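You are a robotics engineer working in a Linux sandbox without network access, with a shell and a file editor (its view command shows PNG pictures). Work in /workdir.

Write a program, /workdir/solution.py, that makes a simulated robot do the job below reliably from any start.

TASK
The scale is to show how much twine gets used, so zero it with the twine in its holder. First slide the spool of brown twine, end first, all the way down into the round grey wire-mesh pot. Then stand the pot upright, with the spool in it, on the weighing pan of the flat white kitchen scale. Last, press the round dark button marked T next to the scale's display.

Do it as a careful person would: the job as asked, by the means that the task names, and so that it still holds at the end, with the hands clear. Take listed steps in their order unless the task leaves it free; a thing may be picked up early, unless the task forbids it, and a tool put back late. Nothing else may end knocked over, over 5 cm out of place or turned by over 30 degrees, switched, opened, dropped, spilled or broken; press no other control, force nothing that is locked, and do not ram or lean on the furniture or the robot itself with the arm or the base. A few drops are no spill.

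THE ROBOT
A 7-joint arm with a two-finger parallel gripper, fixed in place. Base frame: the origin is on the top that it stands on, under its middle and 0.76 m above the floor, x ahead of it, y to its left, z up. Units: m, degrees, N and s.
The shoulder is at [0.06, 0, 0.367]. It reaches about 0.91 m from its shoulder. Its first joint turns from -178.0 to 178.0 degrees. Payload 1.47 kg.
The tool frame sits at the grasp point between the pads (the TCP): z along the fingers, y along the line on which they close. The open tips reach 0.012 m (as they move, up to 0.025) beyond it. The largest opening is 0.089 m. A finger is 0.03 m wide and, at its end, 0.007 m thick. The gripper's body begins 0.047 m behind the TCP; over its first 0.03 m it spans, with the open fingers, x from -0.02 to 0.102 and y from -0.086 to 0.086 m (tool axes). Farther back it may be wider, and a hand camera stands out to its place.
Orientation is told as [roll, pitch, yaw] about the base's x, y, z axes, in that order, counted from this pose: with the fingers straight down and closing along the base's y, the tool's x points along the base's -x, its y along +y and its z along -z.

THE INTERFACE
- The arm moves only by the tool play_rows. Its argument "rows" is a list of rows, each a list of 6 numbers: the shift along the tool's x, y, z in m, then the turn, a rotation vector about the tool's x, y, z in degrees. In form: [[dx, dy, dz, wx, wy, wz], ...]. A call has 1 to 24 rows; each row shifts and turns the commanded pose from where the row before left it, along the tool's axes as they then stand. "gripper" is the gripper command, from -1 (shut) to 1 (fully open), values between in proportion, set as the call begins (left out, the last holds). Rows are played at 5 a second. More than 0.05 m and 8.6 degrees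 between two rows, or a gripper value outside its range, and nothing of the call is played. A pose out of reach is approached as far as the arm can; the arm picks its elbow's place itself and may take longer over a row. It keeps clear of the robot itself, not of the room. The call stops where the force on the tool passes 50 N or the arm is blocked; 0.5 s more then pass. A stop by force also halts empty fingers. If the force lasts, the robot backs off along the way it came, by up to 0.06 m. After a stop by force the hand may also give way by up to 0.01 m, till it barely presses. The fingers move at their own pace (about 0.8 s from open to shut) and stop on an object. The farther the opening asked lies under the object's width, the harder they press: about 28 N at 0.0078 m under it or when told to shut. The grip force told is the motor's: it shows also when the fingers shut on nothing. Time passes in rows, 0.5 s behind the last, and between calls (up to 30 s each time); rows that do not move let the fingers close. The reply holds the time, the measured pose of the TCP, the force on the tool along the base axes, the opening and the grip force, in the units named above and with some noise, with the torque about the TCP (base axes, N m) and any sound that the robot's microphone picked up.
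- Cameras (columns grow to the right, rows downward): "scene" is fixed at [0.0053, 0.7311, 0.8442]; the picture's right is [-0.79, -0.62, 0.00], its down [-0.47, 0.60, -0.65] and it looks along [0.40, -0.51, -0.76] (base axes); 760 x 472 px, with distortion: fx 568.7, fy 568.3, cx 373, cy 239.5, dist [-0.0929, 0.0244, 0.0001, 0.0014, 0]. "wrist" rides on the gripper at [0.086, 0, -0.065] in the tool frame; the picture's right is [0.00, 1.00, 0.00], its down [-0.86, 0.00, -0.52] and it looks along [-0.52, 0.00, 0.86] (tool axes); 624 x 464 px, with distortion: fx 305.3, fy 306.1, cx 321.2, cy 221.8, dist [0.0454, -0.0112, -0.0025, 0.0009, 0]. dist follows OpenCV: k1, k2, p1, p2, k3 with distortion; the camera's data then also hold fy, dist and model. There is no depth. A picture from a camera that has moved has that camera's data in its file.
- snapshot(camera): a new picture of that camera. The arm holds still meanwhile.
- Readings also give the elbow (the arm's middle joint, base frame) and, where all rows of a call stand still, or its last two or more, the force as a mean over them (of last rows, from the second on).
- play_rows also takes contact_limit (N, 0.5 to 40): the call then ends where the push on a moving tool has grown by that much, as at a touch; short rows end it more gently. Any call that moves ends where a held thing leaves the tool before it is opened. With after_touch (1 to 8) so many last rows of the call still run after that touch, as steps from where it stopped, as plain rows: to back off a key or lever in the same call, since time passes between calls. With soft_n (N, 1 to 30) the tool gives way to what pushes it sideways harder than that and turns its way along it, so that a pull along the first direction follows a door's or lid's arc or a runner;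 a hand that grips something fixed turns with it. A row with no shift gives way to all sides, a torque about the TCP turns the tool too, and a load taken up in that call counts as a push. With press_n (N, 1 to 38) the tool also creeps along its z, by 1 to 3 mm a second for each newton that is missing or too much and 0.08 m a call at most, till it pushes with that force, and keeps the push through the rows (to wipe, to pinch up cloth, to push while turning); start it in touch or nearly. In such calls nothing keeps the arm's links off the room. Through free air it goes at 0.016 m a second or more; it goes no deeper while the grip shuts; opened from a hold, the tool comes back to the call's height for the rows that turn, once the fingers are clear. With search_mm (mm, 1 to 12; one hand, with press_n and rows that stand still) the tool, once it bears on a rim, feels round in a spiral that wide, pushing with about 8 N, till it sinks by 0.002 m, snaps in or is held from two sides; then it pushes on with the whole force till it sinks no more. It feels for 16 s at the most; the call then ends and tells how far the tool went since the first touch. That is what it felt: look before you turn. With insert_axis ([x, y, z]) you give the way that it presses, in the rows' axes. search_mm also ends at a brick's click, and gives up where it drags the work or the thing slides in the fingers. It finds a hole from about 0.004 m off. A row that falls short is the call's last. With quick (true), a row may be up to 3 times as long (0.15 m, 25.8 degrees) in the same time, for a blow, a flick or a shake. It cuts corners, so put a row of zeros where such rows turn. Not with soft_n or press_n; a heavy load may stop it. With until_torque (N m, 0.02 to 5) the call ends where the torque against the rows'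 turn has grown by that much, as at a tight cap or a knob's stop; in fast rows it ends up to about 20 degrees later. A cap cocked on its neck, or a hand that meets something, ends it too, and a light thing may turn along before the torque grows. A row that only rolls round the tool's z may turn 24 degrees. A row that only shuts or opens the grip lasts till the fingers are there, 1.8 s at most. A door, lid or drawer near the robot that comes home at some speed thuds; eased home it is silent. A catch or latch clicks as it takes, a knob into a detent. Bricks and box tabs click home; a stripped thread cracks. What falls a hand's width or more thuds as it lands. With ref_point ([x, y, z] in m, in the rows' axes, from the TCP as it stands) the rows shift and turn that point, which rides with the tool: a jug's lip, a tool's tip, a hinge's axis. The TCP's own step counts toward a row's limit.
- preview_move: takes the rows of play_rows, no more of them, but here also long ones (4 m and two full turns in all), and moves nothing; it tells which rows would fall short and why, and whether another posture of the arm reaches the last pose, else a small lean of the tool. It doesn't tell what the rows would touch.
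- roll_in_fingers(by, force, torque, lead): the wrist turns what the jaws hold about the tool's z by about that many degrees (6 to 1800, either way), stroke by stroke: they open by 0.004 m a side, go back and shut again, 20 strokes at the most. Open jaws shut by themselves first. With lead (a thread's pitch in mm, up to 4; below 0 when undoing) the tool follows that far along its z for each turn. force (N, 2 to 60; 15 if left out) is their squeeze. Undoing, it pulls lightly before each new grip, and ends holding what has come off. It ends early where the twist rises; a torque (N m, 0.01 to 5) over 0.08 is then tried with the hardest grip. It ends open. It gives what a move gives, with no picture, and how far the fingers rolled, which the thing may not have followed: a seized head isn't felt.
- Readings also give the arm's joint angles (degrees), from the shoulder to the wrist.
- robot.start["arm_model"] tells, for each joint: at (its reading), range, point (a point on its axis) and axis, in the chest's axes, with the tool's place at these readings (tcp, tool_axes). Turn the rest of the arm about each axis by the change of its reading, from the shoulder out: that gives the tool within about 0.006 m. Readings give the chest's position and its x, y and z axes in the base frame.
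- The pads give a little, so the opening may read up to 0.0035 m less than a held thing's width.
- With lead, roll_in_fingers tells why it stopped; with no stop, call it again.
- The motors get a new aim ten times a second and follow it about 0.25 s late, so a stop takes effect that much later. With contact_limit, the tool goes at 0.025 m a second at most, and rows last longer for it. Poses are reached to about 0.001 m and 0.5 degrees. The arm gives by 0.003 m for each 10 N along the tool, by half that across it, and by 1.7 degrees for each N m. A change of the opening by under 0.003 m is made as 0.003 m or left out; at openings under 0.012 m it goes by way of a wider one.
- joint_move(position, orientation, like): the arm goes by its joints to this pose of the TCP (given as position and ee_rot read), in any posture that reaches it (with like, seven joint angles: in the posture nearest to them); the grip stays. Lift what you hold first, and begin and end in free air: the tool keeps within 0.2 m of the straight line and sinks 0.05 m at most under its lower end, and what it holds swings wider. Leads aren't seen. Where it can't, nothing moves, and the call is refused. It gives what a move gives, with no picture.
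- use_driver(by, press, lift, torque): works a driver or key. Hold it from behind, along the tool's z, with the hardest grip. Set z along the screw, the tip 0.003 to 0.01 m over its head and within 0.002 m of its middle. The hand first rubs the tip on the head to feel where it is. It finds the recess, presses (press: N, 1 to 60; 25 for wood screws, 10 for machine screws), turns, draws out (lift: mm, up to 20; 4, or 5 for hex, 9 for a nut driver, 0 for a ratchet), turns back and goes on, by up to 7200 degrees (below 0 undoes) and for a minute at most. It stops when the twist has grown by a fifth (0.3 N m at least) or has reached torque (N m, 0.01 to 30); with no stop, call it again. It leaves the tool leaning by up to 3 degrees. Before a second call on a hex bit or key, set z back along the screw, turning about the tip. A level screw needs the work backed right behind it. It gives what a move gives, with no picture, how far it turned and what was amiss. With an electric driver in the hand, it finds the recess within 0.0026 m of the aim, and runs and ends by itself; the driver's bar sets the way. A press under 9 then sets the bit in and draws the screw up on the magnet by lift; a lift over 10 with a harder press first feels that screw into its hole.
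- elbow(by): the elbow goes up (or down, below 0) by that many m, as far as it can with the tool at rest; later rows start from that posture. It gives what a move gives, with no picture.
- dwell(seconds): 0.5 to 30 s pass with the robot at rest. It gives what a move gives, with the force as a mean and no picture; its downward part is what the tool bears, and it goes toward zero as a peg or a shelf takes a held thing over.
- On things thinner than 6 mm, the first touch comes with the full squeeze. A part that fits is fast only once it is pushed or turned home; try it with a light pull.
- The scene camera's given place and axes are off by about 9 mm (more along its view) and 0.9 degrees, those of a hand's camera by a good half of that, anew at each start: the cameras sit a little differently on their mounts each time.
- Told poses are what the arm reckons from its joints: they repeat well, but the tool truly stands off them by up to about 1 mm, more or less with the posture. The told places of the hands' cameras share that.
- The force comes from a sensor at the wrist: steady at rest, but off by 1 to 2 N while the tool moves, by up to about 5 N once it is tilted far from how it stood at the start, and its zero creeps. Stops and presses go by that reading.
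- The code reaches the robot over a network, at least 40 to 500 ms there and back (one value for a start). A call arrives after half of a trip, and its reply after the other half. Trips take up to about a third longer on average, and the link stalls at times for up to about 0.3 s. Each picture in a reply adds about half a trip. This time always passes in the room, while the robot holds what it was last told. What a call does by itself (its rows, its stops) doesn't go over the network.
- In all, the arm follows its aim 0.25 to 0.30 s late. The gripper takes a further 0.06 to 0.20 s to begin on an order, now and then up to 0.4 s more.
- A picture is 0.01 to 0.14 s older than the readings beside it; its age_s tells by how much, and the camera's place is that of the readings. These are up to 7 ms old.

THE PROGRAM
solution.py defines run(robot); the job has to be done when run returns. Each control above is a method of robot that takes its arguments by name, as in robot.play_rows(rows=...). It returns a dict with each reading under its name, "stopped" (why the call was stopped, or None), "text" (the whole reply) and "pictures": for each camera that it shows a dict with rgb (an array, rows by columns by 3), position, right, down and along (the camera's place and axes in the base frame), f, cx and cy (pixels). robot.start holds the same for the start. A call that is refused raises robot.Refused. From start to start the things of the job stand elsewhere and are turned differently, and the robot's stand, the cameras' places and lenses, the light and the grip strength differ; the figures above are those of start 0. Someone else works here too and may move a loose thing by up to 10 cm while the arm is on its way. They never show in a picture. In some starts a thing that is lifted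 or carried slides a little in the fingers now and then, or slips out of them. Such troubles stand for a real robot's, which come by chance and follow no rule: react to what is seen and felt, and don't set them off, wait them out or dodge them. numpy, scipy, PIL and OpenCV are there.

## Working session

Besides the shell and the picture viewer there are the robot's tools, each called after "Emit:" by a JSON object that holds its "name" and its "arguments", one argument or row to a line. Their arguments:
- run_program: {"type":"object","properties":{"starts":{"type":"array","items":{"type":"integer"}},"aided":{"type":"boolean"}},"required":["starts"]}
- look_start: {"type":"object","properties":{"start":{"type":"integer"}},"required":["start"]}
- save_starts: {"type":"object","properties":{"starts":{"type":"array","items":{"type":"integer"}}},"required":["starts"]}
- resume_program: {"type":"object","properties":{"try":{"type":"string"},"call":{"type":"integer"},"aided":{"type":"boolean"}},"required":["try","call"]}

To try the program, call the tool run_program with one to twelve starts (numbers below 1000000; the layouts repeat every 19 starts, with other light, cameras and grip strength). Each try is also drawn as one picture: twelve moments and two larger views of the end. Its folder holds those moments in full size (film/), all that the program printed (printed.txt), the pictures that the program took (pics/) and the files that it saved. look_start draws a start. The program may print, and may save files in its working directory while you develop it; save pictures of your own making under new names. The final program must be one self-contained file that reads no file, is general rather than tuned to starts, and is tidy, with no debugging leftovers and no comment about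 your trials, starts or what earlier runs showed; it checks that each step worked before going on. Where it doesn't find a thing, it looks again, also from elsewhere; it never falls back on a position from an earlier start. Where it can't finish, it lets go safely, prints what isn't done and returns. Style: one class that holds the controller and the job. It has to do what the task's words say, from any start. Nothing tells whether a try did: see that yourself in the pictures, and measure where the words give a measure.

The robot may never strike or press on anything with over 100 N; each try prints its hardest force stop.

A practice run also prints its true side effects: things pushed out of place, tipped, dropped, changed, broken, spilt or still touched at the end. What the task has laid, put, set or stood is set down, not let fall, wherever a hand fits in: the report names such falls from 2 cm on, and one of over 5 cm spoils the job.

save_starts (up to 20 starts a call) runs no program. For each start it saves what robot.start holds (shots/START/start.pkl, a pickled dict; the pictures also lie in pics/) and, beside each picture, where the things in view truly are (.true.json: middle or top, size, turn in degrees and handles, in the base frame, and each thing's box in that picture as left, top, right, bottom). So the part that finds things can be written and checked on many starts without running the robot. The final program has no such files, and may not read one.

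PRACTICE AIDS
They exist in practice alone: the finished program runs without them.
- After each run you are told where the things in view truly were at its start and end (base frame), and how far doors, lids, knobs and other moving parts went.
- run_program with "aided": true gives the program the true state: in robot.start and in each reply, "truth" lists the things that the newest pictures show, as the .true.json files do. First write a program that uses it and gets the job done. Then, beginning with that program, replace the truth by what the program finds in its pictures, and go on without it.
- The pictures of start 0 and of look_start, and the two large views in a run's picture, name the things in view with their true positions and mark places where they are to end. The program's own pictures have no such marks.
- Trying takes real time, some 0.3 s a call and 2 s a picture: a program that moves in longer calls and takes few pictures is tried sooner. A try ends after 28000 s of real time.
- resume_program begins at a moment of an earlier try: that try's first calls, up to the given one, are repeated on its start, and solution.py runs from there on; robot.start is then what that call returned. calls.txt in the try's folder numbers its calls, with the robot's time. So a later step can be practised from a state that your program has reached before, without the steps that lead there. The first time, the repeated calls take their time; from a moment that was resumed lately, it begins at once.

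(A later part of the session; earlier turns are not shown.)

```bash
cd /workdir && sed -n 760,1120p work/job.py; cat work/build.sh; cat work/shim.py; cat work/pre_topple.py
```

```text
            lattice = np.mgrid[(slice(-reach, reach + 1),) * 3].reshape(3, -1).T * step
            centres = centre + lattice @ [[1, 0, 0], [0, 1, 0], ray / 0.06]
            support, _ = self.edge_support(view, view.fine_edges, np.float32(centres)[:, None, None] + edges, tangents)
            centre = centres[np.argmax(np.sqrt(np.maximum(support, 0).prod(axis=1)) @ weights)]
        return centre

    def find_pot_past_spool(self, view):
        """The pot as seen past the held spool, or None."""
        position, axes = self.pose()
        outline = self.spool_outline(view, position + axes @ self.held.centre, axes @ self.held.axis)
        hidden = cv2.fillConvexPoly(np.zeros(view.shade.shape, np.uint8), np.int32(outline), 1)
        hidden = cv2.dilate(hidden, np.ones((7, 7), np.uint8)) > 0
        view.wide_edges[hidden] = view.fine_edges[hidden] = 0
        pot = self.fit_pot(view, self.known['pot'].centre, UP)
        if pot.match > GOOD_MATCH['pot'] - 0.12:
            return pot
        if self.still_there('pot', view):
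            return self.known['pot']
        found = self.sightings('pot', view, GOOD_MATCH['pot'] - 0.05)
        return next((pot for pot in found if self.apart(pot, self.known['pot']) < 0.13), None)

    def mouth_is_ahead(self, pot):
        """Whether a lying pot's axis points to its mouth: of its two ends, the floor looks plain."""
        roughness = []
        for end in (1, -1):
            middle = pot.centre + end * HALF_HEIGHT['pot'] * pot.axis
            self.hover(middle + end * 0.10 * pot.axis - 0.06 * self.turn('z', self.bearing(middle))[:, 0])
            view = self.look()
            lattice = np.mgrid[-1:1:30j, -1:1:30j].reshape(2, -1).T
            disc = middle + 0.028 * lattice[np.hypot(*lattice.T) < 1] @ self.frame(pot.axis)[:, :2].T
            pixels = self.project(view, disc)
            grain = np.abs(view.shade - cv2.GaussianBlur(view.shade, (0, 0), 2))
            roughness.append(np.median(self.sample(grain, pixels)) + 0.1 * self.sample(view.brown, pixels).mean())
        return roughness[0] > roughness[1]

    # ------------------------------------------------------------------ seeing the spool

    def spool_outline(self, view, centre, axis):
        angles = np.arange(32) * np.pi / 16
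        ring = np.c_[np.cos(angles), np.sin(angles)] @ self.frame(axis)[:, :2].T
        points = [centre + radius * ring + end * height * axis for radius, height in SPOOL_PROFILE for end in (1, -1)]
        return cv2.convexHull(self.project(view, np.concatenate(points)))[:, 0]

    @staticmethod
    def silhouette(view, outline, margin=0):
        """A soft mask of a convex outline, and the part of the picture that the mask covers."""
        size = np.array(view.shade.shape[::-1])
        low = np.clip(np.floor(outline.min(axis=0)) - margin - 1, 0, size - 1).astype(int)
        high = np.clip(np.ceil(outline.max(axis=0)) + margin + 2, low + 1, size).astype(int)
        mask = np.zeros((high - low)[::-1], np.uint8)
        cv2.fillConvexPoly(mask, np.int32((outline - low) * 16), 255, cv2.LINE_AA, 4)
        return mask / np.float32(255), np.s_[low[1]:high[1], low[0]:high[0]]

    def spool_cover(self, view, centre, axis):
        """Brown pixels less other pixels inside the spool's outline; dark ones count as neither."""
        mask, part = self.silhouette(view, self.spool_outline(view, centre, axis))
        return float((mask * (2 * view.brown[part] - 1) * view.lit[part]).sum())

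    def spool_quality(self, view, centre, axis):
        """The share of brown inside the spool's outline less that in a band around it."""
        outline = self.spool_outline(view, centre, axis)
        area = cv2.contourArea(outline)
        margin = int(min(0.15 * np.sqrt(area), 15)) + 1
        mask, part = self.silhouette(view, outline, margin)
        band = cv2.dilate(mask, cv2.getStructuringElement(cv2.MORPH_ELLIPSE, (2 * margin + 1,) * 2)) - mask
        brown = view.brown[part] * view.lit[part]
        inside = (mask * brown).sum() / max((mask * view.lit[part]).sum(), 0.4 * area, 1)
        return float(inside - (band * brown).sum() / max(band.sum(), 1))

    def find_spools(self, view):
        grid, shown = self.table_grid(view, 0.045, 0.004)
        brown = np.float32(self.sample(view.brown * view.lit, self.project(view, grid)) * shown)
        blobs = cv2.GaussianBlur(brown, (0, 0), 5) - cv2.GaussianBlur(brown, (0, 0), 14) - 0.08
        level = [self.turn('z', yaw)[:, 0] for yaw in range(0, 180, 30)]
        found = []
        for i in self.peaks(blobs * shown, 4, 11):
            centre = grid[i].astype(float)
            lying = max(level, key=lambda axis: self.spool_cover(view, self.resting(centre, axis), axis))
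            fits = [self.fit_spool(view, centre, axis) for axis in (UP, lying)]
            found.append(max(fits, key=lambda one: self.spool_cover(view, one.centre, one.axis) * (1 + 0.03 * one.axis[2])))
        return found

    def fit_spool(self, view, centre, axis):
        """Fits the spool at rest: on its end, tipped onto its shoulder, or on its side."""
        frame = self.frame(axis)

        def placed(x):
            tipped = self.unit(frame @ [x[2], x[3], 1])
            return self.resting(centre + [x[0], x[1], 0], tipped), tipped

        x, _ = self.climb(lambda x: self.spool_cover(view, *placed(x)), [0.005, 0.005, 0.12, 0.12])
        centre, axis = placed(x)
        axis = axis * np.copysign(1, axis[2])
        if axis[2] > np.cos(np.radians(9)):
            axis = UP
        elif axis[2] < 0.35:
            axis = self.unit(axis * [1, 1, 0])
        x, _ = self.climb(lambda x: self.spool_cover(view, self.resting(centre + [*x, 0], axis), axis), [0.002] * 2)
        centre = self.resting(centre + [*x, 0], axis)
        return self.thing(centre, axis, self.spool_quality(view, centre, axis))

    def resting(self, point, axis):
        """The centre of the spool resting over a point with this axis."""
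        side, up = np.hypot(*axis[:2]), abs(axis[2])
        height = max(SPOOL_CORE_RADIUS * side + HALF_HEIGHT['spool'] * up, RADIUS['spool'] * side + SPOOL_SHOULDER * up)
        if 'scale' in self.known and np.all(np.abs(self.from_scale(point)[:2]) < SCALE_HALF):
            height += SCALE_TOP
        return self.at(point, height)

    def fit_spool_in_pot(self, view):
        """Fits the spool on the pot's axis or near it, seated or higher up."""
        seat, axis = self.seat(), self.known['pot'].axis

        def placed(x):
            return seat + np.clip(x, [-0.006, -0.006, 0], [0.006, 0.006, 0.1])

        centre = placed(self.climb(lambda x: self.spool_cover(view, placed(x), axis), [0.002, 0.002, 0.006])[0])
        return self.thing(centre, axis, self.spool_quality(view, centre, axis), in_pot=True)

    def spool_is_seated(self, view):
        spool = self.fit_spool_in_pot(view)
        if spool.match > GOOD_MATCH['spool'] - 0.1:
            self.known['spool'] = spool
            return spool.centre[2] < self.seat()[2] + 0.012
        if 'spool' in self.known:
            self.known['spool'].in_pot = False
        return False

    def measure_held_spool(self, view):
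        """Takes in how far the spool has slid and swung between the pads."""
        position, axes = self.pose()
        held = self.held

        def placed(x):
            swing = self.turn('y', x[2])
            return PAD_POINT + swing @ (held.centre - PAD_POINT) + [x[0], 0, x[1]], swing @ held.axis

        def score(x):
            centre, axis = placed(x)
            return self.spool_cover(view, position + axes @ centre, axes @ axis)

        held.centre, held.axis = placed(self.climb(score, [0.002, 0.003, 3])[0])

    # ------------------------------------------------------------------ seeing the scale

    def on_scale(self, place, xy, height=SCALE_TOP):
        xy = np.asarray(xy) - BUTTON_AT
        points = np.concatenate([xy, np.full(xy.shape[:-1] + (1,), height)], axis=-1)
        return points @ self.turn('z', place[2]).T + [place[0], place[1], 0]

    def from_scale(self, points):
        place = self.known['scale'].place
        return (points - [place[0], place[1], 0]) @ self.turn('z', place[2]) + [*BUTTON_AT, 0]

    @staticmethod
    def box_edges(middle, half, corner, count):
        sides = (([1, 0], [0, 1]), ([1, 0], [0, -1]), ([0, 1], [1, 0]), ([0, 1], [-1, 0]))
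        along = np.linspace(-1, 1, count)[:, None]
        points = [middle + half * side + along * (half - corner) * run for run, side in sides]
        return np.concatenate(points), np.repeat([run for run, _ in sides], count, axis=0)

    def find_scales(self, view):
        """Takes dark spots on a plain ground as the button, and turns the scale's outline about them."""
        step = 0.002
        grid, shown = self.table_grid(view, BUTTON_TOP, step)
        shade = self.sample(view.shade, self.project(view, grid))
        radius = step * np.hypot(*np.mgrid[-10:11, -10:11])
        disc, band = np.float32(radius < BUTTON_RADIUS), np.float32(np.abs(radius - 0.015) < 0.003)
        inner, outer, square = (cv2.filter2D(image, -1, kernel / kernel.sum())
                                for image, kernel in ((shade, disc), (shade, band), (shade ** 2, band)))
        spots = (outer - inner - 2 * np.sqrt(np.abs(square - outer ** 2))) * shown

        angles = np.arange(32) * np.pi / 16
        ring = np.c_[np.cos(angles), np.sin(angles)]
        parts = [self.box_edges(0, SCALE_HALF, SCALE_CORNER, 24), self.box_edges(DISPLAY_AT, DISPLAY_HALF, 0.003, 8),
                 (BUTTON_AT + BUTTON_RADIUS * ring, ring[:, ::-1] * [-1, 1])]
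        points, tangents = (np.concatenate(part) for part in zip(*parts))
        weights = np.concatenate([np.full(len(part[0]), share / len(part[0])) for part, share in zip(parts, (0.5, 0.25, 0.25))])

        def match(place):
            support, _ = self.edge_support(view, view.wide_edges, self.on_scale(place, points),
                                           tangents @ self.turn('z', place[2])[:, :2].T)
            return support @ weights

        starts = [max(([*grid[i][:2], yaw] for yaw in range(0, 360, 3)), key=match) for i in self.peaks(spots, 24, 9)]
        found = []
        for start in sorted(starts, key=match)[-4:]:
            place, score = self.climb(match, [0.001, 0.001, 1], start)
            scale = self.thing(self.on_scale(place, [0.02, -0.03]), UP, score)
            scale.place = place
            found.append(scale)
        return found

    def display_shows_zero(self):
        """Whether the display's centred text is as short as '0 g'; None if it glares from all sides."""
        place = self.known['scale'].place
        x, y = np.meshgrid(np.arange(-0.029, 0.0291, 0.0005), np.arange(-0.009, 0.0091, 0.0005))
        points = self.on_scale(place, DISPLAY_AT + np.dstack([x, y]))
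        for aside in (0, 0.11, -0.11):
            self.hover(self.on_scale(place, DISPLAY_AT), aside=aside)
            view = self.look()
            pixels = self.project(view, points)
            shade = self.sample(view.shade, pixels)
            ink = cv2.morphologyEx(shade, cv2.MORPH_BLACKHAT, np.ones((11, 11), np.uint8)).mean(axis=0)
            middle, ends = ink[np.abs(x[0]) < 0.016].mean(), ink[np.abs(x[0]) > 0.020].mean()
            if middle > 0.04 and self.in_frame(view, pixels).all():
                return bool(ends < 0.35 * middle)
        return None

    # ------------------------------------------------------------------ pictures

    def digest(self, shot, mount=np.zeros(6), blur=1.0):
        """A picture's camera, corrected by mount, with maps of its edges and of twine colour."""
        axes = Rotation.from_matrix(np.array([shot[name] for name in ('right', 'down', 'along')]).T).as_matrix()
        rgb = shot['rgb'].astype(np.float32)
        smooth = cv2.GaussianBlur(rgb, (0, 0), 0.9)
        grey = smooth.mean(axis=2)
        chroma = -np.diff(np.log(smooth + 4), axis=2)
        chroma -= np.median(chroma[grey >= np.percentile(grey, 60)], axis=0)
        warmth, off_hue = chroma @ np.float32([0.47, 0.88]), np.abs(chroma @ np.float32([0.88, -0.47]))
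        brown = self.ramp(warmth, 0.18, 0.40) * self.ramp(off_hue, 0.22, 0.12)

        shade = cv2.GaussianBlur(np.log(rgb.mean(axis=2) + 15), (0, 0), 0.7)
        dx, dy = (cv2.Scharr(shade, -1, *order, scale=1 / 32) for order in ((1, 0), (0, 1)))
        fine = np.dstack([dx * dx - dy * dy, 2 * dx * dy, dx * dx + dy * dy])
        wide = cv2.GaussianBlur(fine, (0, 0), blur)
        return Record(
            origin=np.array(shot['position']) + axes @ mount[:3],
            axes=axes @ Rotation.from_rotvec(mount[3:]).as_matrix(),
            lens=[float(value) for value in (shot['f'], shot.get('fy', shot['f']), shot['cx'], shot['cy'])],
            dist=[float(value) for value in shot.get('dist', [0] * 5)],
            wide_edges=np.dstack([wide[..., :2] / (wide[..., 2:] + 0.012 ** 2), 1 - brown]),
            fine_edges=np.dstack([fine[..., :2] / (fine[..., 2:] + 0.02 ** 2) ** 0.75, 1 - brown]),
            shade=shade, brown=brown, lit=self.ramp(grey, 8, 28))

    @staticmethod
    def project(view, points):
        local = (np.float32(points) - np.float32(view.origin)) @ np.float32(view.axes)
        depth = np.maximum(local[..., 2], 0.01)
        x, y = np.clip(local[..., 0] / depth, -1.5, 1.5), np.clip(local[..., 1] / depth, -1.5, 1.5)
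        (k1, k2, p1, p2, k3), (fx, fy, cx, cy) = view.dist, view.lens
        r2 = x * x + y * y
        gain = 1 + r2 * (k1 + r2 * (k2 + r2 * k3)) + 2 * (p1 * y + p2 * x)
        return np.stack([(x * gain + p2 * r2) * fx + cx, (y * gain + p1 * r2) * fy + cy], axis=-1)

    @staticmethod
    def in_frame(view, pixels):
        return np.all((pixels > 0) & (pixels < view.shade.shape[::-1]), axis=-1)

    @staticmethod
    def sample(image, pixels):
        values = cv2.remap(image, pixels.reshape(-1, pixels.shape[-2], 2), None, cv2.INTER_LINEAR)
        return values.reshape(pixels.shape[:-1] + image.shape[2:])

    def edge_support(self, view, edges, points, tangents):
        """How well the picture's edges run along the tangents, and how free of twine it is there."""
        pixels = self.project(view, points)
        dx, dy = np.moveaxis(self.project(view, points + 0.001 * tangents) - pixels, -1, 0)
        cosine, sine, free = np.moveaxis(self.sample(edges, pixels), -1, 0)
        return (cosine * (dy * dy - dx * dx) - 2 * sine * dx * dy) / (dx * dx + dy * dy + 1e-9), free

    def table_grid(self, view, height, step):
        """A level grid of places about the robot, and which of them the picture shows."""
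        def lay(low, high, spacing):
            x, y = np.meshgrid(np.arange(low[0], high[0], spacing), np.arange(low[1], high[1], spacing))
            grid = np.float32(np.dstack([x, y, np.full_like(x, height)]))
            pixels, rays = self.project(view, grid), self.unit(grid - view.origin)
            shown = self.in_frame(view, pixels) & (rays[..., 2] < -0.3) & (rays @ view.axes[:, 2] > 0.3)
            shown &= np.hypot(x - self.shoulder[0], y - self.shoulder[1]) < 0.95
            return grid, shown & np.any(np.abs(grid - PLATE_AT)[..., :2] > PLATE_HALF[:2] - 0.02, axis=2)

        grid, shown = lay(self.shoulder - 1, self.shoulder + 1, 0.02)
        if shown.any():
            return lay(grid[shown].min(axis=0) - 0.02, grid[shown].max(axis=0) + 0.02, step)
        return grid, shown

    # ------------------------------------------------------------------ small helpers

    @staticmethod
    def peaks(score, count, spread):
        top = (score == maximum_filter(score, spread)) & (score > 0)
        return [tuple(i) for i in np.argwhere(top)[np.argsort(-score[top])[:count]]]

    @staticmethod
    def climb(score, steps, start=None):
        """The nearby maximum of a score, with its value; steps are the first strides."""
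        steps = np.array(steps, float)
        best = np.zeros(len(steps)) if start is None else np.array(start) / steps
        for size in (1.0, -0.5):
            simplex = best + np.vstack([np.zeros(len(steps)), size * np.eye(len(steps))])
            found = minimize(lambda x: -score(x * steps), best, method='Nelder-Mead',
                             options={'initial_simplex': simplex, 'xatol': 0.03, 'fatol': np.inf})
            best = found.x
        return best * steps, -found.fun

    @staticmethod
    def thing(centre, axis, match=0.0, in_pot=False):
        return Record(centre=centre, axis=axis, match=match, in_pot=in_pot)

    @staticmethod
    def lies(thing):
        return abs(thing.axis[2]) < 0.7

    @staticmethod
    def apart(one, other):
        """How far two poses of a thing differ, at its worse end."""
        return max(np.linalg.norm(one.centre - other.centre + end * (one.axis - other.axis)) for end in (-0.04, 0.04))

    @staticmethod
    def tip(opening):
        return np.interp(opening, *TIP_BY_OPENING)

    @staticmethod
    def at(point, height):
        return np.array([point[0], point[1], height], float)

    @staticmethod
    def unit(vectors):
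        return vectors / np.maximum(np.linalg.norm(vectors, axis=-1, keepdims=True), 1e-9)

    @staticmethod
    def ramp(values, low, high):
        return np.clip((values - low) / (high - low), 0, 1)

    @staticmethod
    def turn(axis, degrees):
        cosine, sine = np.cos(np.radians(degrees)), np.sin(np.radians(degrees))
        if axis == 'y':
            return np.array([[cosine, 0, sine], [0, 1, 0], [-sine, 0, cosine]])
        return np.array([[cosine, -sine, 0], [sine, cosine, 0], [0, 0, 1]])

    def frame(self, axis):
        """Axes whose z is the given one and whose y is level."""
        return (self.turn('z', np.degrees(np.arctan2(axis[1], axis[0])))
                @ self.turn('y', np.degrees(np.arccos(np.clip(axis[2], -1, 1)))))


def run(robot):
    TwineJob(robot).run()
cd /workdir; cp work/job.py solution.py; if [ "$1" = dev ]; then cat work/shim.py $2 >> solution.py; fi; python3 -c "import ast;ast.parse(open('solution.py').read())"


# ---- development shim ----
import pickle as _pickle, time as _time
np.set_printoptions(precision=4, suppress=True, linewidth=200)
def _say(*a): open('out.txt', 'a').write(' '.join(map(str, a)) + '\n')
_NAMES = {'pot': 'pen pot', 'spool': 'cord spool', 'scale': 'kitchen scale tare button'}
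class _Spy:
    def __init__(s, robot):
        s.r, s.start, s.Refused, s.log, s.T, s.job, s.n = robot, robot.start, robot.Refused, [], {}, None, 0
        s.T.update({t['name']: t for t in robot.start.get('truth', [])})
    def __getattr__(s, name):
        def call(**k):
            s.n += 1
            r = getattr(s.r, name)(**k)
            if name == 'snapshot':
                s.T.update({t['name']: t for t in r.get('truth', [])})
                import sys; f = sys._getframe(2); tags = []
                while f and len(tags) < 2:
                    if not f.f_code.co_name.startswith('_'): tags.append(f.f_code.co_name)
                    f = f.f_back
                s.log.append(dict(tag='<'.join(tags), cam=k['camera'], pic=r['pictures'][k['camera']], truth={n: s.T[n] for n in s.T if n in _NAMES.values() or 'pan' in n}, mount=s.job.mount.copy(), known=_pickle.loads(_pickle.dumps(s.job.known)), held=_pickle.loads(_pickle.dumps(s.job.held)), state={a: b for a, b in s.job.readings.items() if a not in ('pictures', 'truth')}))
                _say(f'    #{s.n} pic', len(s.log) - 1, k['camera'], s.log[-1]['tag'])
            elif name == 'preview_move':
                if 'short' in r['text']: _say(f'    #{s.n} preview', r['text'][:110])
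            else:
                _say(f'    #{s.n}', name[:5], r['t'], r['position'], r['ee_rot'], 'F', r['force'], 'w', r['width'], r['finger_force'], 'q', [round(q) for q in r['joint angles']], (r['stopped'] or '')[:60], r.get('heard', ''))
            return r
        return call
def _thing(job, kind, t):
    if t is None: return 'None'
    T = job.robot.T.get(_NAMES[kind]); c = t.place[:2] if kind == 'scale' else t.centre
    err = ''
    if T and 'truth' in job.robot.start: err = f"err {np.round((c - np.array(T['centre'])[:len(c)]) * 1e3, 1)} tilt {T.get('tilt', '')}"
    return f'{kind} {np.round(c, 3)} ax {np.round(t.axis, 2)} m {t.match:.2f} {err}'
def _wrap(name, show):
    f = getattr(TwineJob, name)
    def _g(self, *a, **k):
        t = _time.process_time(); r = f(self, *a, **k)
        _say(name, show(self, a, r), f'({_time.process_time() - t:.0f}s)'); return r
    setattr(TwineJob, name, _g)
_wrap('locate', lambda j, a, r: _thing(j, a[0], j.known[a[0]]))
_wrap('look_again', lambda j, a, r: _thing(j, a[0], r))
_wrap('find_pot_past_spool', lambda j, a, r: _thing(j, 'pot', r))
_wrap('calibrate', lambda j, a, r: (np.round(j.mount[:3] * 1e3, 1), np.round(np.degrees(j.mount[3:]), 2), _thing(j, 'pot', j.known['pot'])))
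_wrap('fit_spool_in_pot', lambda j, a, r: _thing(j, 'spool', r) if r.match > 0.1 else '-')
_wrap('measure_held_spool', lambda j, a, r: _thing(j, 'spool', j.thing(j.pose()[0] + j.pose()[1] @ j.held.centre, j.pose()[1] @ j.held.axis)))
_wrap('plan_pick', lambda j, a, r: (a[0], None if r[0] is None else ('lean', round(float(np.degrees(np.arctan2(r[1].axis[0], -r[1].axis[2])))), 'spins', round(j.spin(*r[0][2])), round(j.spin(*r[0][-1])))))
_wrap('still_there', lambda j, a, r: (r, round(float(j.pot_match(a[1], j.known['pot'].centre, j.known['pot'].axis) if a[0] == 'pot' else j.spool_quality(a[1], j.known['spool'].centre, j.known['spool'].axis)), 2)))
for _n in ('pick', 'carry', 'slide_in', 'set_down', 'set_aside', 'note_slip', 'press_button', 'display_shows_zero', 'spool_is_seated', 'mouth_is_ahead'):
    _wrap(_n, lambda j, a, r: r)
def run(robot):
    spy = _Spy(robot); job = TwineJob(spy); spy.job = job
    try:
        if '_prelude' in globals(): _prelude(job)
        job.run()
    finally: _pickle.dump(spy.log, open('log.pkl', 'wb'))

def _truth(job):
    job.robot.snapshot(camera='scene'); T = job.robot.T
    b = T['kitchen scale tare button']['centre']
    sc = job.thing(None, UP); sc.place = np.array([b[0], b[1], round(np.degrees(np.arctan2(b[1], b[0])) / 45 + .12) * 45])
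    job.known = {'scale': sc, 'pot': job.thing(np.array(T['pen pot']['centre']), UP), 'spool': job.thing(np.array(T['cord spool']['centre']), UP)}
def _topple(job, kind, toward_base=0.6):
    rng = np.random.default_rng(); c = job.known[kind].centre
    for _ in range(2000):
        a = job.bearing(c) + (180 + rng.normal(0, 50) if rng.random() < toward_base else rng.uniform(0, 360))
        d = job.turn('z', a)[:, 0]; land = job.at(c + .085 * d, .03)
        if job.from_scale(land)[1] < -.05 or job.from_scale(land + .05 * d)[1] < -.08 or job.gaps(land + np.outer([-.03, 0, .03], d), [kind]).min() < .036 or job.gaps(job.at(land + .03 * d, .01)[None], [kind])[0] < .03: continue
        for lean in (0, -15, -25, 15):
            ps = [(job.at(c + s * d, z), job.attitude(c, lean)) for s, z in ((-RADIUS[kind] - .03, .24), (-RADIUS[kind] - .03, .112), (PUSH[kind], .112), (PUSH[kind], .24))]
            if max(job.strain(p, 0, [kind]) for p in ps) < 5: break
        else: continue
        job.unfold(c); job.grip(0); job.travel(ps[0]); job.move(ps[1]); job.move(ps[2], speed=SPEED[kind]); job.move(ps[3]); job.grip(FULL_OPENING)
        job.robot.dwell(seconds=3); job.robot.snapshot(camera='scene')
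        t = job.robot.T[_NAMES[kind]]; _say('PRE', t['centre'], t['tilt']); return
PUSH = {"spool": .02, 'pot': .03}; SPEED = {'spool': .05, 'pot': .25}
def _prelude(job):
    _truth(job); _topple(job, 'spool'); job.known = {}; job.snags = []
```

Emit:
{"name": "run_program", "arguments": {
  "starts": [113,101,102,103]
}}

```text
start 113: the program ran to its end; ended at 282 s after 134 calls; force stops 0; side effects: none; picture: runs/014_start113/film.png
truly, at the start (base frame, m): cord spool middle [-0.004, -0.184, 0.056], turned -72.0 degrees; pen pot middle [0.209, 0.14, 0.049], turned 143.0 degrees; kitchen scale pan top [0.41, 0.226, 0.018], turned 45.0 degrees; kitchen scale tare button middle [0.523, 0.192, 0.019], slid to -0.0 (shut 0.0, open 0.002); kitchen scale middle [0.423, 0.213, 0.009], turned 45.0 degrees
truly, at the end (base frame, m): cord spool middle [0.41, 0.228, 0.078], turned 77.0 degrees; pen pot middle [0.409, 0.228, 0.067], turned 137.0 degrees; kitchen scale pan top [0.41, 0.226, 0.018], turned 45.0 degrees; kitchen scale tare button middle [0.523, 0.192, 0.019], slid to -0.0 (shut 0.0, open 0.002); kitchen scale middle [0.423, 0.213, 0.009], turned 45.0 degrees; green and white spare braid middle [0.248, 0.325, 0.003], its own corners [[0.434, 0.492, 0.003], [0.414, 0.512, 0.003], [0.061, 0.158, 0.003], [0.081, 0.139, 0.003]], 100% lying open; length of red ribbon middle [0.224, 0.37, 0.0], its own corners [[0.361, 0.516, 0.0], [0.351, 0.525, 0.0], [0.086, 0.225, 0.0], [0.096, 0.216, 0.0]], 100% lying open; length of white cord middle [0.162, 0.402, 0.002]
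truly, parts that move: kitchen scale tare button slides from 0 (shut) to 2 (open) mm: -0 at the start, -0 to 1.6 on the way, -0 at the end; peg jaw turns from 0 (shut) to 14 (open) degrees: -0 at the start, -0 to -0 on the way, -0 at the end; peg jaw turns from 0 (shut) to 14 (open) degrees: -0 at the start, -0 to -0 on the way, -0 at the end; peg jaw turns from 0 (shut) to 14 (open) degrees: -0 at the start, -0 to -0 on the way, -0 at the end; peg jaw turns from 0 (shut) to 14 (open) degrees: -0 at the start, -0 to -0 on the way, -0 at the end; loaded glue stick slides from 0 (shut) to 100 (open) mm: 0 at the start, 0 to 0 on the way, 0 at the end; glue gun trigger turns from 0 (shut) to 22 (open) degrees: -0 at the start, -0 to -0 on the way, -0 at the end; feed collar slides from 0 (shut) to 6 (open) mm: -0 at the start, -0 to -0 on the way, -0 at the end
Done: the spool is in the pot, the pot is on the pan, and the scale is zeroed.

start 101: the program ran to its end; ended at 153 s after 82 calls; force stops 0; side effects: none; picture: runs/014_start101/film.png
truly, at the start (base frame, m): cord spool middle [0.429, -0.149, 0.056], turned -17.0 degrees; pen pot middle [0.375, -0.314, 0.049], turned 173.0 degrees; kitchen scale pan top [0.51, -0.484, 0.018], turned -45.0 degrees; kitchen scale tare button middle [0.475, -0.597, 0.019], slid to -0.0 (shut 0.0, open 0.002); red and white braid middle [0.429, 0.082, 0.087], its own corners [[0.283, 0.002, 0.003], [0.294, -0.024, 0.003], [0.511, 0.133, 0.03], [0.49, 0.152, 0.029]], 63% lying open; unfinished rope basket middle [0.43, 0.131, 0.089], turned 137.0 degrees; flat-back pearl middle [0.657, -0.053, 0.006], turned -45.0 degrees; ribbon rose middle [0.674, -0.019, 0.01], turned 49.0 degrees; ribbon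 rose middle [0.699, -0.033, 0.01], turned 62.0 degrees; flat-back pearl middle [0.692, -0.071, 0.006], turned -45.0 degrees; ribbon bow middle [0.715, 0.008, 0.008], turned -17.0 degrees; flat-back pearl middle [0.709, -0.109, 0.006], turned -45.0 degrees; ribbon rose middle [0.733, -0.064, 0.01], turned -12.0 degrees; trim tray middle [0.732, -0.06, 0.009], turned -45.0 degrees; flat-back pearl middle [0.732, -0.117, 0.006], turned -45.0 degrees; ribbon bow middle [0.756, -0.029, 0.008], turned -62.0 degrees
truly, at the end (base frame, m): cord spool middle [0.509, -0.481, 0.078], turned -44.0 degrees; pen pot middle [0.511, -0.482, 0.067], turned 172.0 degrees; kitchen scale pan top [0.51, -0.484, 0.018], turned -45.0 degrees; kitchen scale tare button middle [0.475, -0.597, 0.019], slid to -0.0 (shut 0.0, open 0.002); kitchen scale middle [0.497, -0.497, 0.009], turned -45.0 degrees; green and white spare braid middle [0.608, -0.389, 0.003], its own corners [[0.775, -0.576, 0.003], [0.795, -0.556, 0.003], [0.441, -0.202, 0.003], [0.421, -0.222, 0.003]], 100% lying open; length of red ribbon middle [0.653, -0.365, 0.0], its own corners [[0.799, -0.502, 0.0], [0.808, -0.492, 0.0], [0.508, -0.227, 0.0], [0.499, -0.237, 0.0]], 100% lying open; length of white cord middle [0.685, -0.303, 0.002]; clothes peg middle [0.736, -0.23, 0.005], turned 95.0 degrees; peg jaw middle [0.743, -0.225, 0.005], turned to -0.0 degrees (shut 0.0, open 14.0)
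truly, parts that move: kitchen scale tare button slides from 0 (shut) to 2 (open) mm: -0 at the start, -0 to -0 on the way, -0 at the end; peg jaw turns from 0 (shut) to 14 (open) degrees: -0 at the start, -0 to -0 on the way, -0 at the end; glue gun switch slides from 0 (shut) to 7 (open) mm: 7 at the start, 7 to 7 on the way, 7 at the end; loaded glue stick slides from 0 (shut) to 100 (open) mm: 0 at the start, 0 to 0 on the way, 0 at the end; peg jaw turns from 0 (shut) to 14 (open) degrees: -0 at the start, -0 to -0 on the way, -0 at the end; peg jaw turns from 0 (shut) to 14 (open) degrees: -0 at the start, -0 to -0 on the way, -0 at the end
Done: the spool is in the pot, the pot is on the pan, and the scale is zeroed.

start 102: the program ran to its end; ended at 118 s after 66 calls; force stops 0; side effects: none; picture: runs/014_start102/film.png
truly, at the start (base frame, m): cord spool middle [0.282, -0.088, 0.056], turned -31.0 degrees; pen pot middle [0.386, -0.092, 0.049], turned -99.0 degrees; kitchen scale pan top [0.749, 0.018, 0.018], turned 0.0 degrees; kitchen scale tare button middle [0.804, -0.086, 0.019], slid to -0.0 (shut 0.0, open 0.002)
truly, at the end (base frame, m): cord spool middle [0.748, 0.018, 0.078], turned -6.0 degrees; pen pot middle [0.747, 0.018, 0.067], turned -78.0 degrees; kitchen scale tare button middle [0.804, -0.086, 0.019], slid to -0.0 (shut 0.0, open 0.002); kitchen scale middle [0.749, 0.0, 0.009], turned 0.0 degrees; green and white spare braid middle [0.605, 0.155, 0.003], its own corners [[0.855, 0.141, 0.003], [0.855, 0.169, 0.003], [0.355, 0.169, 0.003], [0.355, 0.141, 0.003]], 100% lying open; length of red ribbon middle [0.62, 0.204, 0.0], its own corners [[0.82, 0.21, 0.0], [0.819, 0.223, 0.0], [0.42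, 0.198, 0.0], [0.421, 0.185, 0.0]], 100% lying open; length of white cord middle [0.598, 0.27, 0.002]; clothes peg middle [0.583, 0.358, 0.005], turned 140.0 degrees; peg jaw middle [0.584, 0.366, 0.005], turned to -0.0 degrees (shut 0.0, open 14.0)
truly, parts that move: kitchen scale tare button slides from 0 (shut) to 2 (open) mm: -0 at the start, -0 to -0 on the way, -0 at the end; peg jaw turns from 0 (shut) to 14 (open) degrees: -0 at the start, -0 to -0 on the way, -0 at the end
Done: the spool is in the pot, the pot is on the pan, and the scale is zeroed.

start 103: the program ran to its end; ended at 220 s after 133 calls; force stops 0; side effects: none; picture: runs/014_start103/film.png
truly, at the start (base frame, m): cord spool middle [0.315, -0.344, 0.056], turned -142.0 degrees; pen pot middle [0.468, -0.348, 0.049], turned 134.0 degrees; kitchen scale pan top [0.577, -0.551, 0.018], turned -45.0 degrees; kitchen scale tare button middle [0.542, -0.663, 0.019], slid to -0.0 (shut 0.0, open 0.002)
truly, at the end (base frame, m): cord spool middle [0.577, -0.55, 0.078], turned -148.0 degrees; pen pot middle [0.576, -0.55, 0.067], turned 128.0 degrees; kitchen scale tare button middle [0.542, -0.663, 0.019], slid to -0.0 (shut 0.0, open 0.002); kitchen scale middle [0.564, -0.563, 0.009], turned -45.0 degrees; green and white spare braid middle [0.608, -0.389, 0.003], its own corners [[0.775, -0.575, 0.003], [0.795, -0.555, 0.003], [0.441, -0.202, 0.003], [0.422, -0.222, 0.003]], 100% lying open; length of red ribbon middle [0.654, -0.365, 0.0], its own corners [[0.799, -0.502, 0.0], [0.808, -0.492, 0.0], [0.508, -0.227, 0.0], [0.499, -0.237, 0.0]], 100% lying open; length of white cord middle [0.685, -0.303, 0.002]; clothes peg middle [0.736,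 -0.23, 0.005], turned 95.0 degrees; peg jaw middle [0.743, -0.225, 0.005], turned to -0.0 degrees (shut 0.0, open 14.0)
truly, parts that move: kitchen scale tare button slides from 0 (shut) to 2 (open) mm: -0 at the start, -0 to 0.6 on the way, -0 at the end; peg jaw turns from 0 (shut) to 14 (open) degrees: -0 at the start, -0 to -0 on the way, -0 at the end; peg jaw turns from 0 (shut) to 14 (open) degrees: -0 at the start, -0 to -0 on the way, -0 at the end; peg jaw turns from 0 (shut) to 14 (open) degrees: -0 at the start, -0 to -0 on the way, -0 at the end
Done: the spool is in the pot, the pot is on the pan, and the scale is zeroed.
```

View /workdir/runs/014_start113/film.png

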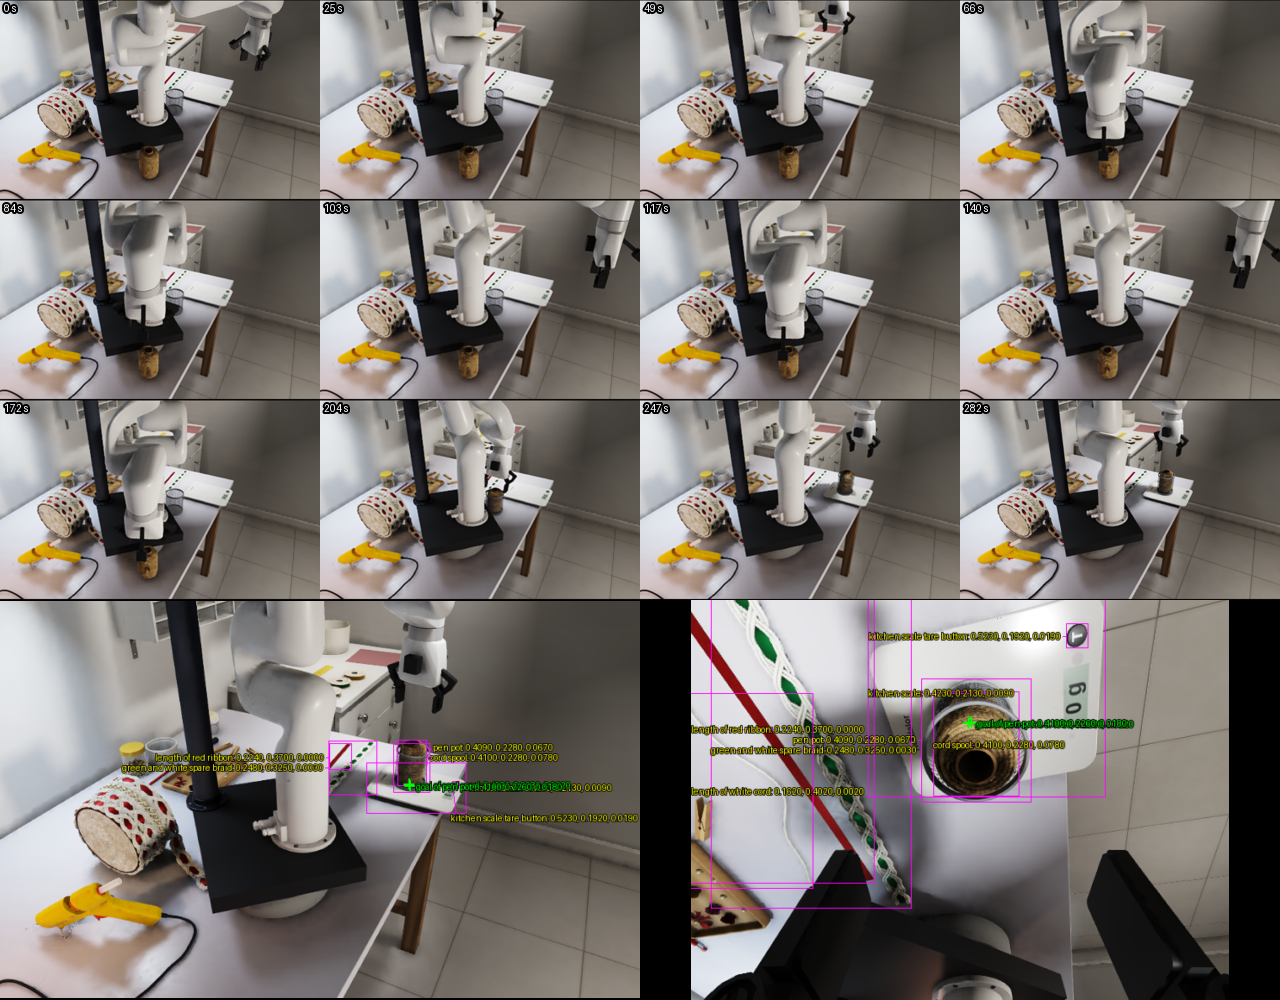

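```bash
cd /workdir && cat runs/014_start113/calls.txt | cut -c1-150 | head -150; ls runs/014_start113 runs/014_start113/film
```

```text
1 4.0 s play_rows
2 8.2 s joint_move
3 11.2 s play_rows
4 12.3 s play_rows
5 12.8 s snapshot
6 18.1 s play_rows
7 18.6 s snapshot
8 20.5 s play_rows
9 22.5 s joint_move
10 25.3 s joint_move
11 29.7 s play_rows
12 30.2 s snapshot
13 37.5 s play_rows
14 37.9 s snapshot
15 41.1 s play_rows
16 42.3 s play_rows
17 42.7 s snapshot
18 45.3 s play_rows
19 46.5 s play_rows
20 48.5 s joint_move
21 52.0 s joint_move
22 54.6 s joint_move
23 57.5 s play_rows
24 58.7 s play_rows
25 59.2 s snapshot
26 60.7 s preview_move
27 62.2 s play_rows
28 65.8 s play_rows
29 66.2 s snapshot
30 67.8 s play_rows
31 71.6 s play_rows
32 72.1 s snapshot
33 74.6 s play_rows
34 76.3 s play_rows
35 78.7 s play_rows
36 80.8 s play_rows
37 83.3 s dwell
38 84.5 s play_rows
39 86.1 s play_rows
40 87.9 s joint_move
41 90.6 s joint_move
42 93.2 s joint_move
43 95.4 s play_rows
44 95.8 s snapshot
45 98.4 s play_rows
46 100.3 s joint_move
47 103.1 s joint_move
48 105.7 s joint_move
49 107.7 s play_rows
50 108.2 s snapshot
51 109.6 s preview_move
52 111.1 s play_rows
53 114.7 s play_rows
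54 115.2 s snapshot
55 116.7 s play_rows
56 120.5 s play_rows
57 121.0 s snapshot
58 123.2 s play_rows
59 125.2 s play_rows
60 127.1 s play_rows
61 129.3 s play_rows
62 131.8 s dwell
63 133.0 s play_rows
64 134.6 s play_rows
65 137.1 s joint_move
66 140.5 s joint_move
67 143.9 s joint_move
68 146.1 s play_rows
69 146.6 s snapshot
70 150.1 s play_rows
71 151.2 s play_rows
72 153.9 s joint_move
73 157.4 s joint_move
74 160.2 s joint_move
75 163.0 s play_rows
76 164.2 s play_rows
77 164.6 s snapshot
78 166.0 s preview_move
79 168.2 s play_rows
80 171.8 s play_rows
81 172.2 s snapshot
82 173.8 s play_rows
83 177.6 s play_rows
84 178.1 s snapshot
85 180.3 s play_rows
86 181.9 s play_rows
87 188.2 s play_rows
88 190.6 s play_rows
89 191.1 s snapshot
90 192.9 s play_rows
91 193.4 s snapshot
92 195.0 s play_rows
93 200.8 s play_rows
94 202.3 s play_rows
95 204.3 s play_rows
96 206.5 s play_rows
97 207.9 s play_rows
98 209.5 s play_rows
99 209.9 s snapshot
100 211.7 s preview_move
101 213.3 s play_rows
102 217.9 s play_rows
103 218.4 s snapshot
104 220.0 s play_rows
105 223.8 s play_rows
106 224.3 s snapshot
107 226.5 s play_rows
108 228.1 s play_rows
109 232.1 s play_rows
110 232.5 s snapshot
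111 235.5 s play_rows
112 237.5 s play_rows
113 239.7 s play_rows
114 241.1 s play_rows
115 242.2 s play_rows
116 243.8 s play_rows
117 244.3 s snapshot
118 246.6 s play_rows
119 247.0 s snapshot
120 248.3 s preview_move
121 250.7 s play_rows
122 252.7 s play_rows
123 255.5 s play_rows
124 260.5 s play_rows
125 265.6 s play_rows
126 268.2 s play_rows
127 270.2 s play_rows
128 272.6 s play_rows
129 274.4 s play_rows
130 274.9 s snapshot
131 276.8 s play_rows
132 279.6 s joint_move
133 281.3 s play_rows
134 281.8 s snapshot
runs/014_start113:
calls.txt
film
film.png
pics
printed.txt
solution.py

runs/014_start113/film:
00_0s.png
01_25s.png
02_49s.png
03_66s.png
04_84s.png
05_103s.png
06_117s.png
07_140s.png
08_172s.png
09_204s.png
10_247s.png
11_282s.png
```

```bash
cd /workdir && bash work/build.sh dev work/pre_topple.py && cat work/ev.py && cat work/pre_plan.py
```

```text
# one line per run: the events, compactly
import sys,re
for d in sys.argv[1:]:
    out=[]; 
    for l in open(d+'/out.txt'):
        l=l.rstrip()
        if l.startswith('    #'):
            if 'preview' in l: out.append('~pv')
            elif 'stopped' in l and 'force on the tool changed' not in l and 'left the tool' not in l: out.append('!'+l.split(']')[-1].strip()[:50])
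            elif ' pic ' in l and 'display' in l: out.append('v')
            elif ' pic ' in l and 'guesses' in l: out.append('?'+l.split()[3][0])
            continue
        k=l.split()[0]
        e=re.search(r'err \[([^\]]*)\]',l); e=max(abs(float(x)) for x in e[1].split()) if e else 0
        ax=re.search(r'ax \[([^\]]*)\]',l); z=abs(float(ax[1].split()[2])) if ax else 1
        m=re.search(r' m ([-\d.]+)',l); m=m[1][1:] if m else ''
        x=(f'(e{e:.0f})' if e>3.5 else '')+(f'(z{z})' if z<.995 else '')
        if k=='locate': out.append({'pot':'P','spool':'S','scale':'W'}[l.split()[1]]+x)
        elif k=='plan_pick': out.append('plan'+''.join(re.findall(r"'lean', (-?\d+)",l) or ['None'])+'/'+','.join((re.findall(r"'spins', (-?\d+), (-?\d+)",l) or [()])[0]))
        elif k=='look_again': out.append('again'+('None' if 'None' in l else x)) if x or 'None' in l else 0
        elif k=='still_there': out.append('st'+re.search(r', ([-\d.]+)\)',l)[1])
        elif k=='measure_held_spool': out.append('held'+x+(f"(t{re.search(r'tilt (\d+)',l)[1]})" if re.search(r'tilt (\d+)',l) and 1<int(re.search(r'tilt (\d+)',l)[1])<179 else ''))
        elif k=='find_pot_past_spool': out.append('past'+('None' if 'None' in l else m+x))
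        elif k=='fit_spool_in_pot': out.append('in'+m+x) if m else 0
        elif k=='note_slip': out.append('SLIP')
        elif k=='calibrate': out.append('cal'+x)
        elif k in('pick','carry','set_down','press_button'): out.append(k+'F') if 'False' in l else out.append({'set_down':'down','press_button':'click'}[k]) if k in('set_down','press_button') else 0
        elif k in('slide_in','display_shows_zero','mouth_is_ahead'): out.append(k[:5]+l.split()[1][0])
        elif k in('set_aside','spool_is_seated'): pass
        else: out.append(l[:80])
    print(d.split('/')[-1],' '.join(out))

def _prelude(job):
    import pickle
    L = pickle.loads(_LAY); rng = np.random.default_rng(1); job.unfold(job.pose()[0])
    for i in (18, 14, 0, 15, 10, 4, 13, 3, 7, 16, 11):
        for k in range(10):
            b, p, c0 = L[i]; yaw = round(np.degrees(np.arctan2(b[1], b[0])) / 45 + .12) * 45
            sc = job.thing(None, UP); sc.place = np.array([b[0], b[1], yaw]); sc.centre = job.on_scale(sc.place, [.02, -.03])
            job.known = {'scale': sc, 'pot': job.thing(np.array(p), UP), 'spool': job.thing(np.array(c0), UP)}; job.footings = [t.centre for t in job.known.values()]; job.snags = []
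            while True:
                a = rng.uniform(0, 360); ax = job.turn('z', a)[:, 0]; c = job.at(c0 + rng.uniform(.04, .11) * ax, .0325)
                if job.gaps(c + np.outer([-.04, 0, .04], ax), ['spool']).min() > .0325 and job.gaps(job.at(c, .01)[None], ['spool']).min() > .03: break
            job.known['spool'] = job.thing(c, job.turn('z', rng.normal(0, 10)) @ ax)
            try:
                h0 = job.hover(np.array(p)); h = job.hover(c); n = job.robot.n
                way, held = job.plan_pick('spool', job.free_spots('spool'))
                _say('CASE', i, c.round(3), round(a), 'r', round(job.distance_out(c), 2), 'gap', job.gaps(c + np.outer([-.04, 0, .04], ax), ['spool']).round(3), 'hover', h0, h, 'previews', job.robot.n - n, 'OK' if way else 'FAIL')
            except job.robot.Refused as e: _say('CASE', i, 'REFUSED', str(e)[:200]); job.commanded = job.pose()
    job.run = lambda: None
_LAY = b'\x80\x04\x95^\x07\x00\x00\x00\x00\x00\x00}\x94(K\x00]\x94(]\x94(G?\xe4\xb49X\x10bNG?\xe0\xcc\xcc\xcc\xcc\xcc\xcdG?\x93t\xbcj~\xf9\xdbe]\x94(G?\xd8A\x897K\xc6\xa8G?\xde\xa7\xef\x9d\xb2-\x0eG?\xa9\x16\x87+\x02\x0cJe]\x94(G?\xcb"\xd0\xe5`A\x89G?\xccI\xba^5?}G?\xac\xac\x081&\xe9yeeK\x01]\x94(]\x94(G?\xde\x97\x8dO\xdf;dG\xbf\xe3333333G?\x93t\xbcj~\xf9\xdbe]\x94(G?\xdbt\xbcj~\xf9\xdbG\xbf\xd4\xcc\xcc\xcc\xcc\xcc\xcdG?\xa9\x16\x87+\x02\x0cJe]\x94(G?\xd4\x081&\xe9x\xd5G\xbf\xca\xc0\x83\x12n\x97\x8dG?\xac\xac\x081&\xe9yeeK\x02]\x94(]\x94(G?\xe7+\x02\x0cI\xba^G\xbf\xb6\x04\x18\x93t\xbcjG?\x93t\xbcj~\xf9\xdbe]\x94(G?\xd9\xeb\x85\x1e\xb8Q\xecG?\xa1hr\xb0 \xc4\x9cG?\xa9\x16\x87+\x02\x0cJe]\x94(G?\xd5\xc2\x8f\\(\xf5\xc3G\xbf\xb3\xf7\xce\xd9\x16\x87+G?\xac\xac\x081&\xe9yeeK\x03]\x94(]\x94(G?\xdc\x081&\xe9x\xd5G\xbf\xe1\xe3S\xf7\xce\xd9\x17G?\x93t\xbcj~\xf9\xdbe]\x94(G?\xce\xb8Q\xeb\x85\x1e\xb8G\xbf\xd6\xa7\xef\x9d\xb2-\x0eG?\xa9\x16\x87+\x02\x0cJe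]\x94(G?\xd0Q\xeb\x85\x1e\xb8RG\xbf\xc7\xef\x9d\xb2-\x0eVG?\xac\xac\x081&\xe9yeeK\x04]\x94(]\x94(G?\xec\xcc\xcc\xcc\xcc\xcc\xcdG\xbf\xb6\x04\x18\x93t\xbcjG?\x93t\xbcj~\xf9\xdbe]\x94(G?\xe41&\xe9x\xd4\xfeG\xbf\xaa\x9f\xbev\xc8\xb49G?\xa9\x16\x87+\x02\x0cJe]\x94(G?\xd0 \xc4\x9b\xa5\xe3TG?\xa8\x10bM\xd2\xf1\xaaG?\xac\xac\x081&\xe9yeeK\x05]\x94(]\x94(G?\xe3|\xed\x91hr\xb0G?\xdf+\x02\x0cI\xba^G?\x93t\xbcj~\xf9\xdbe]\x94(G?\xd3\x02\x0cI\xba^5G?\xd6\xf9\xdb"\xd0\xe5`G?\xa9\x16\x87+\x02\x0cJe]\x94(G?\xdbt\xbcj~\xf9\xdbG?\xd4z\xe1G\xae\x14{G?\xac\xac\x081&\xe9yeeK\x06]\x94(]\x94(G?\xdeffffffG\xbf\xe3\x1a\x9f\xbev\xc8\xb4G?\x93t\xbcj~\xf9\xdbe]\x94(G?\xd8\x00\x00\x00\x00\x00\x00G\xbf\xd4\x18\x93t\xbcj\x7fG?\xa9\x16\x87+\x02\x0cJe]\x94(G?\xdbt\xbcj~\xf9\xdbG\xbf\xc3\x12n\x97\x8dO\xdfG?\xac\xac\x081&\xe9yeeK\x07]\x94(]\x94(G?\xe9\xba^5?|\xeeG\xbf\xb6\x04\x18\x93t\xbcjG?\x93t\xbcj~\xf9\xdbe]\x94(G?\xd8\xb49X\x10bNG\xbf\xb7\x8dO\xdf;dZG?\xa9\x16\x87+\x02\x0cJe]\x94(G?\xd2\x0cI\xba^5?G\xbf\xb6\x87+\x02\x0cI\xbaG?\xac\xac\x081&\xe9yeeK\x08]\x94(]\x94(G?\xe1X\x10bM\xd2\xf2G\xbf\xe57K\xc6\xa7\xef\x9eG?\x93t\xbcj~\xf9\xdbe]\x94(G?\xdd\xf3\xb6E\xa1\xca\xc1G\xbf\xd6E\xa1\xca\xc0\x83\x12G?\xa9\x16\x87+\x02\x0cJe]\x94(G?\xd4(\xf5\xc2\x8f\\)G\xbf\xd6\x04\x18\x93t\xbcjG?\xac\xac\x081&\xe9yeeK\t]\x94(]\x94(G?\xe5\x0eV\x04\x18\x93uG?\xe1/\x1a\x9f\xbev\xc9G?\x93t\xbcj~\xf9\xdbe]\x94(G?\xd7\x1a\x9f\xbev\xc8\xb4G?\xd1G\xae\x14z\xe1HG?\xa9\x16\x87+\x02\x0cJe]\x94(G?\xd1\xdb"\xd0\xe5`BG?\xd6v\xc8\xb49X\x10G?\xac\xac\x081&\xe9yeeK\n]\x94(]\x94(G?\xeb\x85\x1e\xb8Q\xeb\x85G\xbf\xb6\x04\x18\x93t\xbcjG?\x93t\xbcj~\xf9\xdbe]\x94(G?\xe2\x97\x8dO\xdf;dG\xbf\x86\x87+\x02\x0cI\xbaG?\xa9\x16\x87+\x02\x0cJe]\x94(G?\xcd\xb2-\x0eV\x04\x19G?\x91hr\xb0 \xc4\x9cG?\xac\xac\x081&\xe9yeeK\x0b]\x94(]\x94(G?\xde\xf9\xdb"\xd0\xe5`G\xbf\xe3\\(\xf5\xc2\x8f\\G?\x93t\xbcj~\xf9\xdbe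]\x94(G?\xc3\xd7\n=p\xa3\xd7G\xbf\xd0\xe5`A\x897LG?\xa9\x16\x87+\x02\x0cJe]\x94(G?\xd5\xf3\xb6E\xa1\xca\xc1G\xbf\xc4Z\x1c\xac\x081\'G?\xac\xac\x081&\xe9yeeK\x0c]\x94(]\x94(G?\xe5\x16\x87+\x02\x0cJG?\xe1/\x1a\x9f\xbev\xc9G?\x93t\xbcj~\xf9\xdbe]\x94(G?\xd0\xa3\xd7\n=p\xa4G?\xd6\x04\x18\x93t\xbcjG?\xa9\x16\x87+\x02\x0cJe]\x94(G?\xdb"\xd0\xe5`A\x89G?\xd3\xc6\xa7\xef\x9d\xb2-G?\xac\xac\x081&\xe9yeeK\r]\x94(]\x94(G?\xe4\xfd\xf3\xb6E\xa1\xcbG?\xdd\xb2-\x0eV\x04\x19G?\x93t\xbcj~\xf9\xdbe]\x94(G?\xd4\xac\x081&\xe9yG?\xc4z\xe1G\xae\x14{G?\xa9\x16\x87+\x02\x0cJe]\x94(G?\xd0\x83\x12n\x97\x8dPG?\xae\xb8Q\xeb\x85\x1e\xb8G?\xac\xac\x081&\xe9yeeK\x0e]\x94(]\x94(G?\xe57K\xc6\xa7\xef\x9eG?\xe1O\xdf;dZ\x1dG?\x93t\xbcj~\xf9\xdbe]\x94(G?\xd6\xa7\xef\x9d\xb2-\x0eG?\xdb"\xd0\xe5`A\x89G?\xa9\x16\x87+\x02\x0cJe]\x94(G?\xc8\xf5\xc2\x8f\\(\xf6G?\xc8\xf5\xc2\x8f\\(\xf6G?\xac\xac\x081&\xe9yeeK\x0f]\x94(]\x94(G?\xe1\x06$\xdd/\x1a\xa0G\xbf\xe4\xe5`A\x897LG?\x93t\xbcj~\xf9\xdbe]\x94(G?\xdd\x1e\xb8Q\xeb\x85\x1fG\xbf\xd97K\xc6\xa7\xef\x9eG?\xa9\x16\x87+\x02\x0cJe]\x94(G?\xc3S\xf7\xce\xd9\x16\x87G\xbf\xcbdZ\x1c\xac\x081G?\xac\xac\x081&\xe9yeeK\x10]\x94(]\x94(G?\xb6\x04\x18\x93t\xbcjG?\xe9G\xae\x14z\xe1HG?\x93t\xbcj~\xf9\xdbe]\x94(G?\xb0bM\xd2\xf1\xa9\xfcG?\xd2-\x0eV\x04\x18\x93G?\xa9\x16\x87+\x02\x0cJe]\x94(G?\x95\x81\x06$\xdd/\x1bG?\xe2$\xdd/\x1a\x9f\xbeG?\xac\xac\x081&\xe9yeeK\x11]\x94(]\x94(G?\xeb\x1a\x9f\xbev\xc8\xb4G\xbf\xc1hr\xb0 \xc4\x9cG?\x93t\xbcj~\xf9\xdbe]\x94(G?\xd7\xef\x9d\xb2-\x0eVG?\xb0 \xc4\x9b\xa5\xe3TG?\xa9\x16\x87+\x02\x0cJe]\x94(G?\xdf\x9d\xb2-\x0eV\x04G?\xb9\x16\x87+\x02\x0cJG?\xac\xac\x081&\xe9yeeK\x12]\x94(]\x94(G?\xe0\xbcj~\xf9\xdb#G?\xc8\x93t\xbcj~\xfaG?\x93t\xbcj~\xf9\xdbe]\x94(G?\xca\xc0\x83\x12n\x97\x8dG?\xc1\xeb\x85\x1e\xb8Q\xecG?\xa9\x16\x87+\x02\x0cJe]\x94(G\xbfpbM\xd2\xf1\xa9\xfcG\xbf\xc7\x8dO\xdf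;dZG?\xac\xac\x081&\xe9yeeu.'
```

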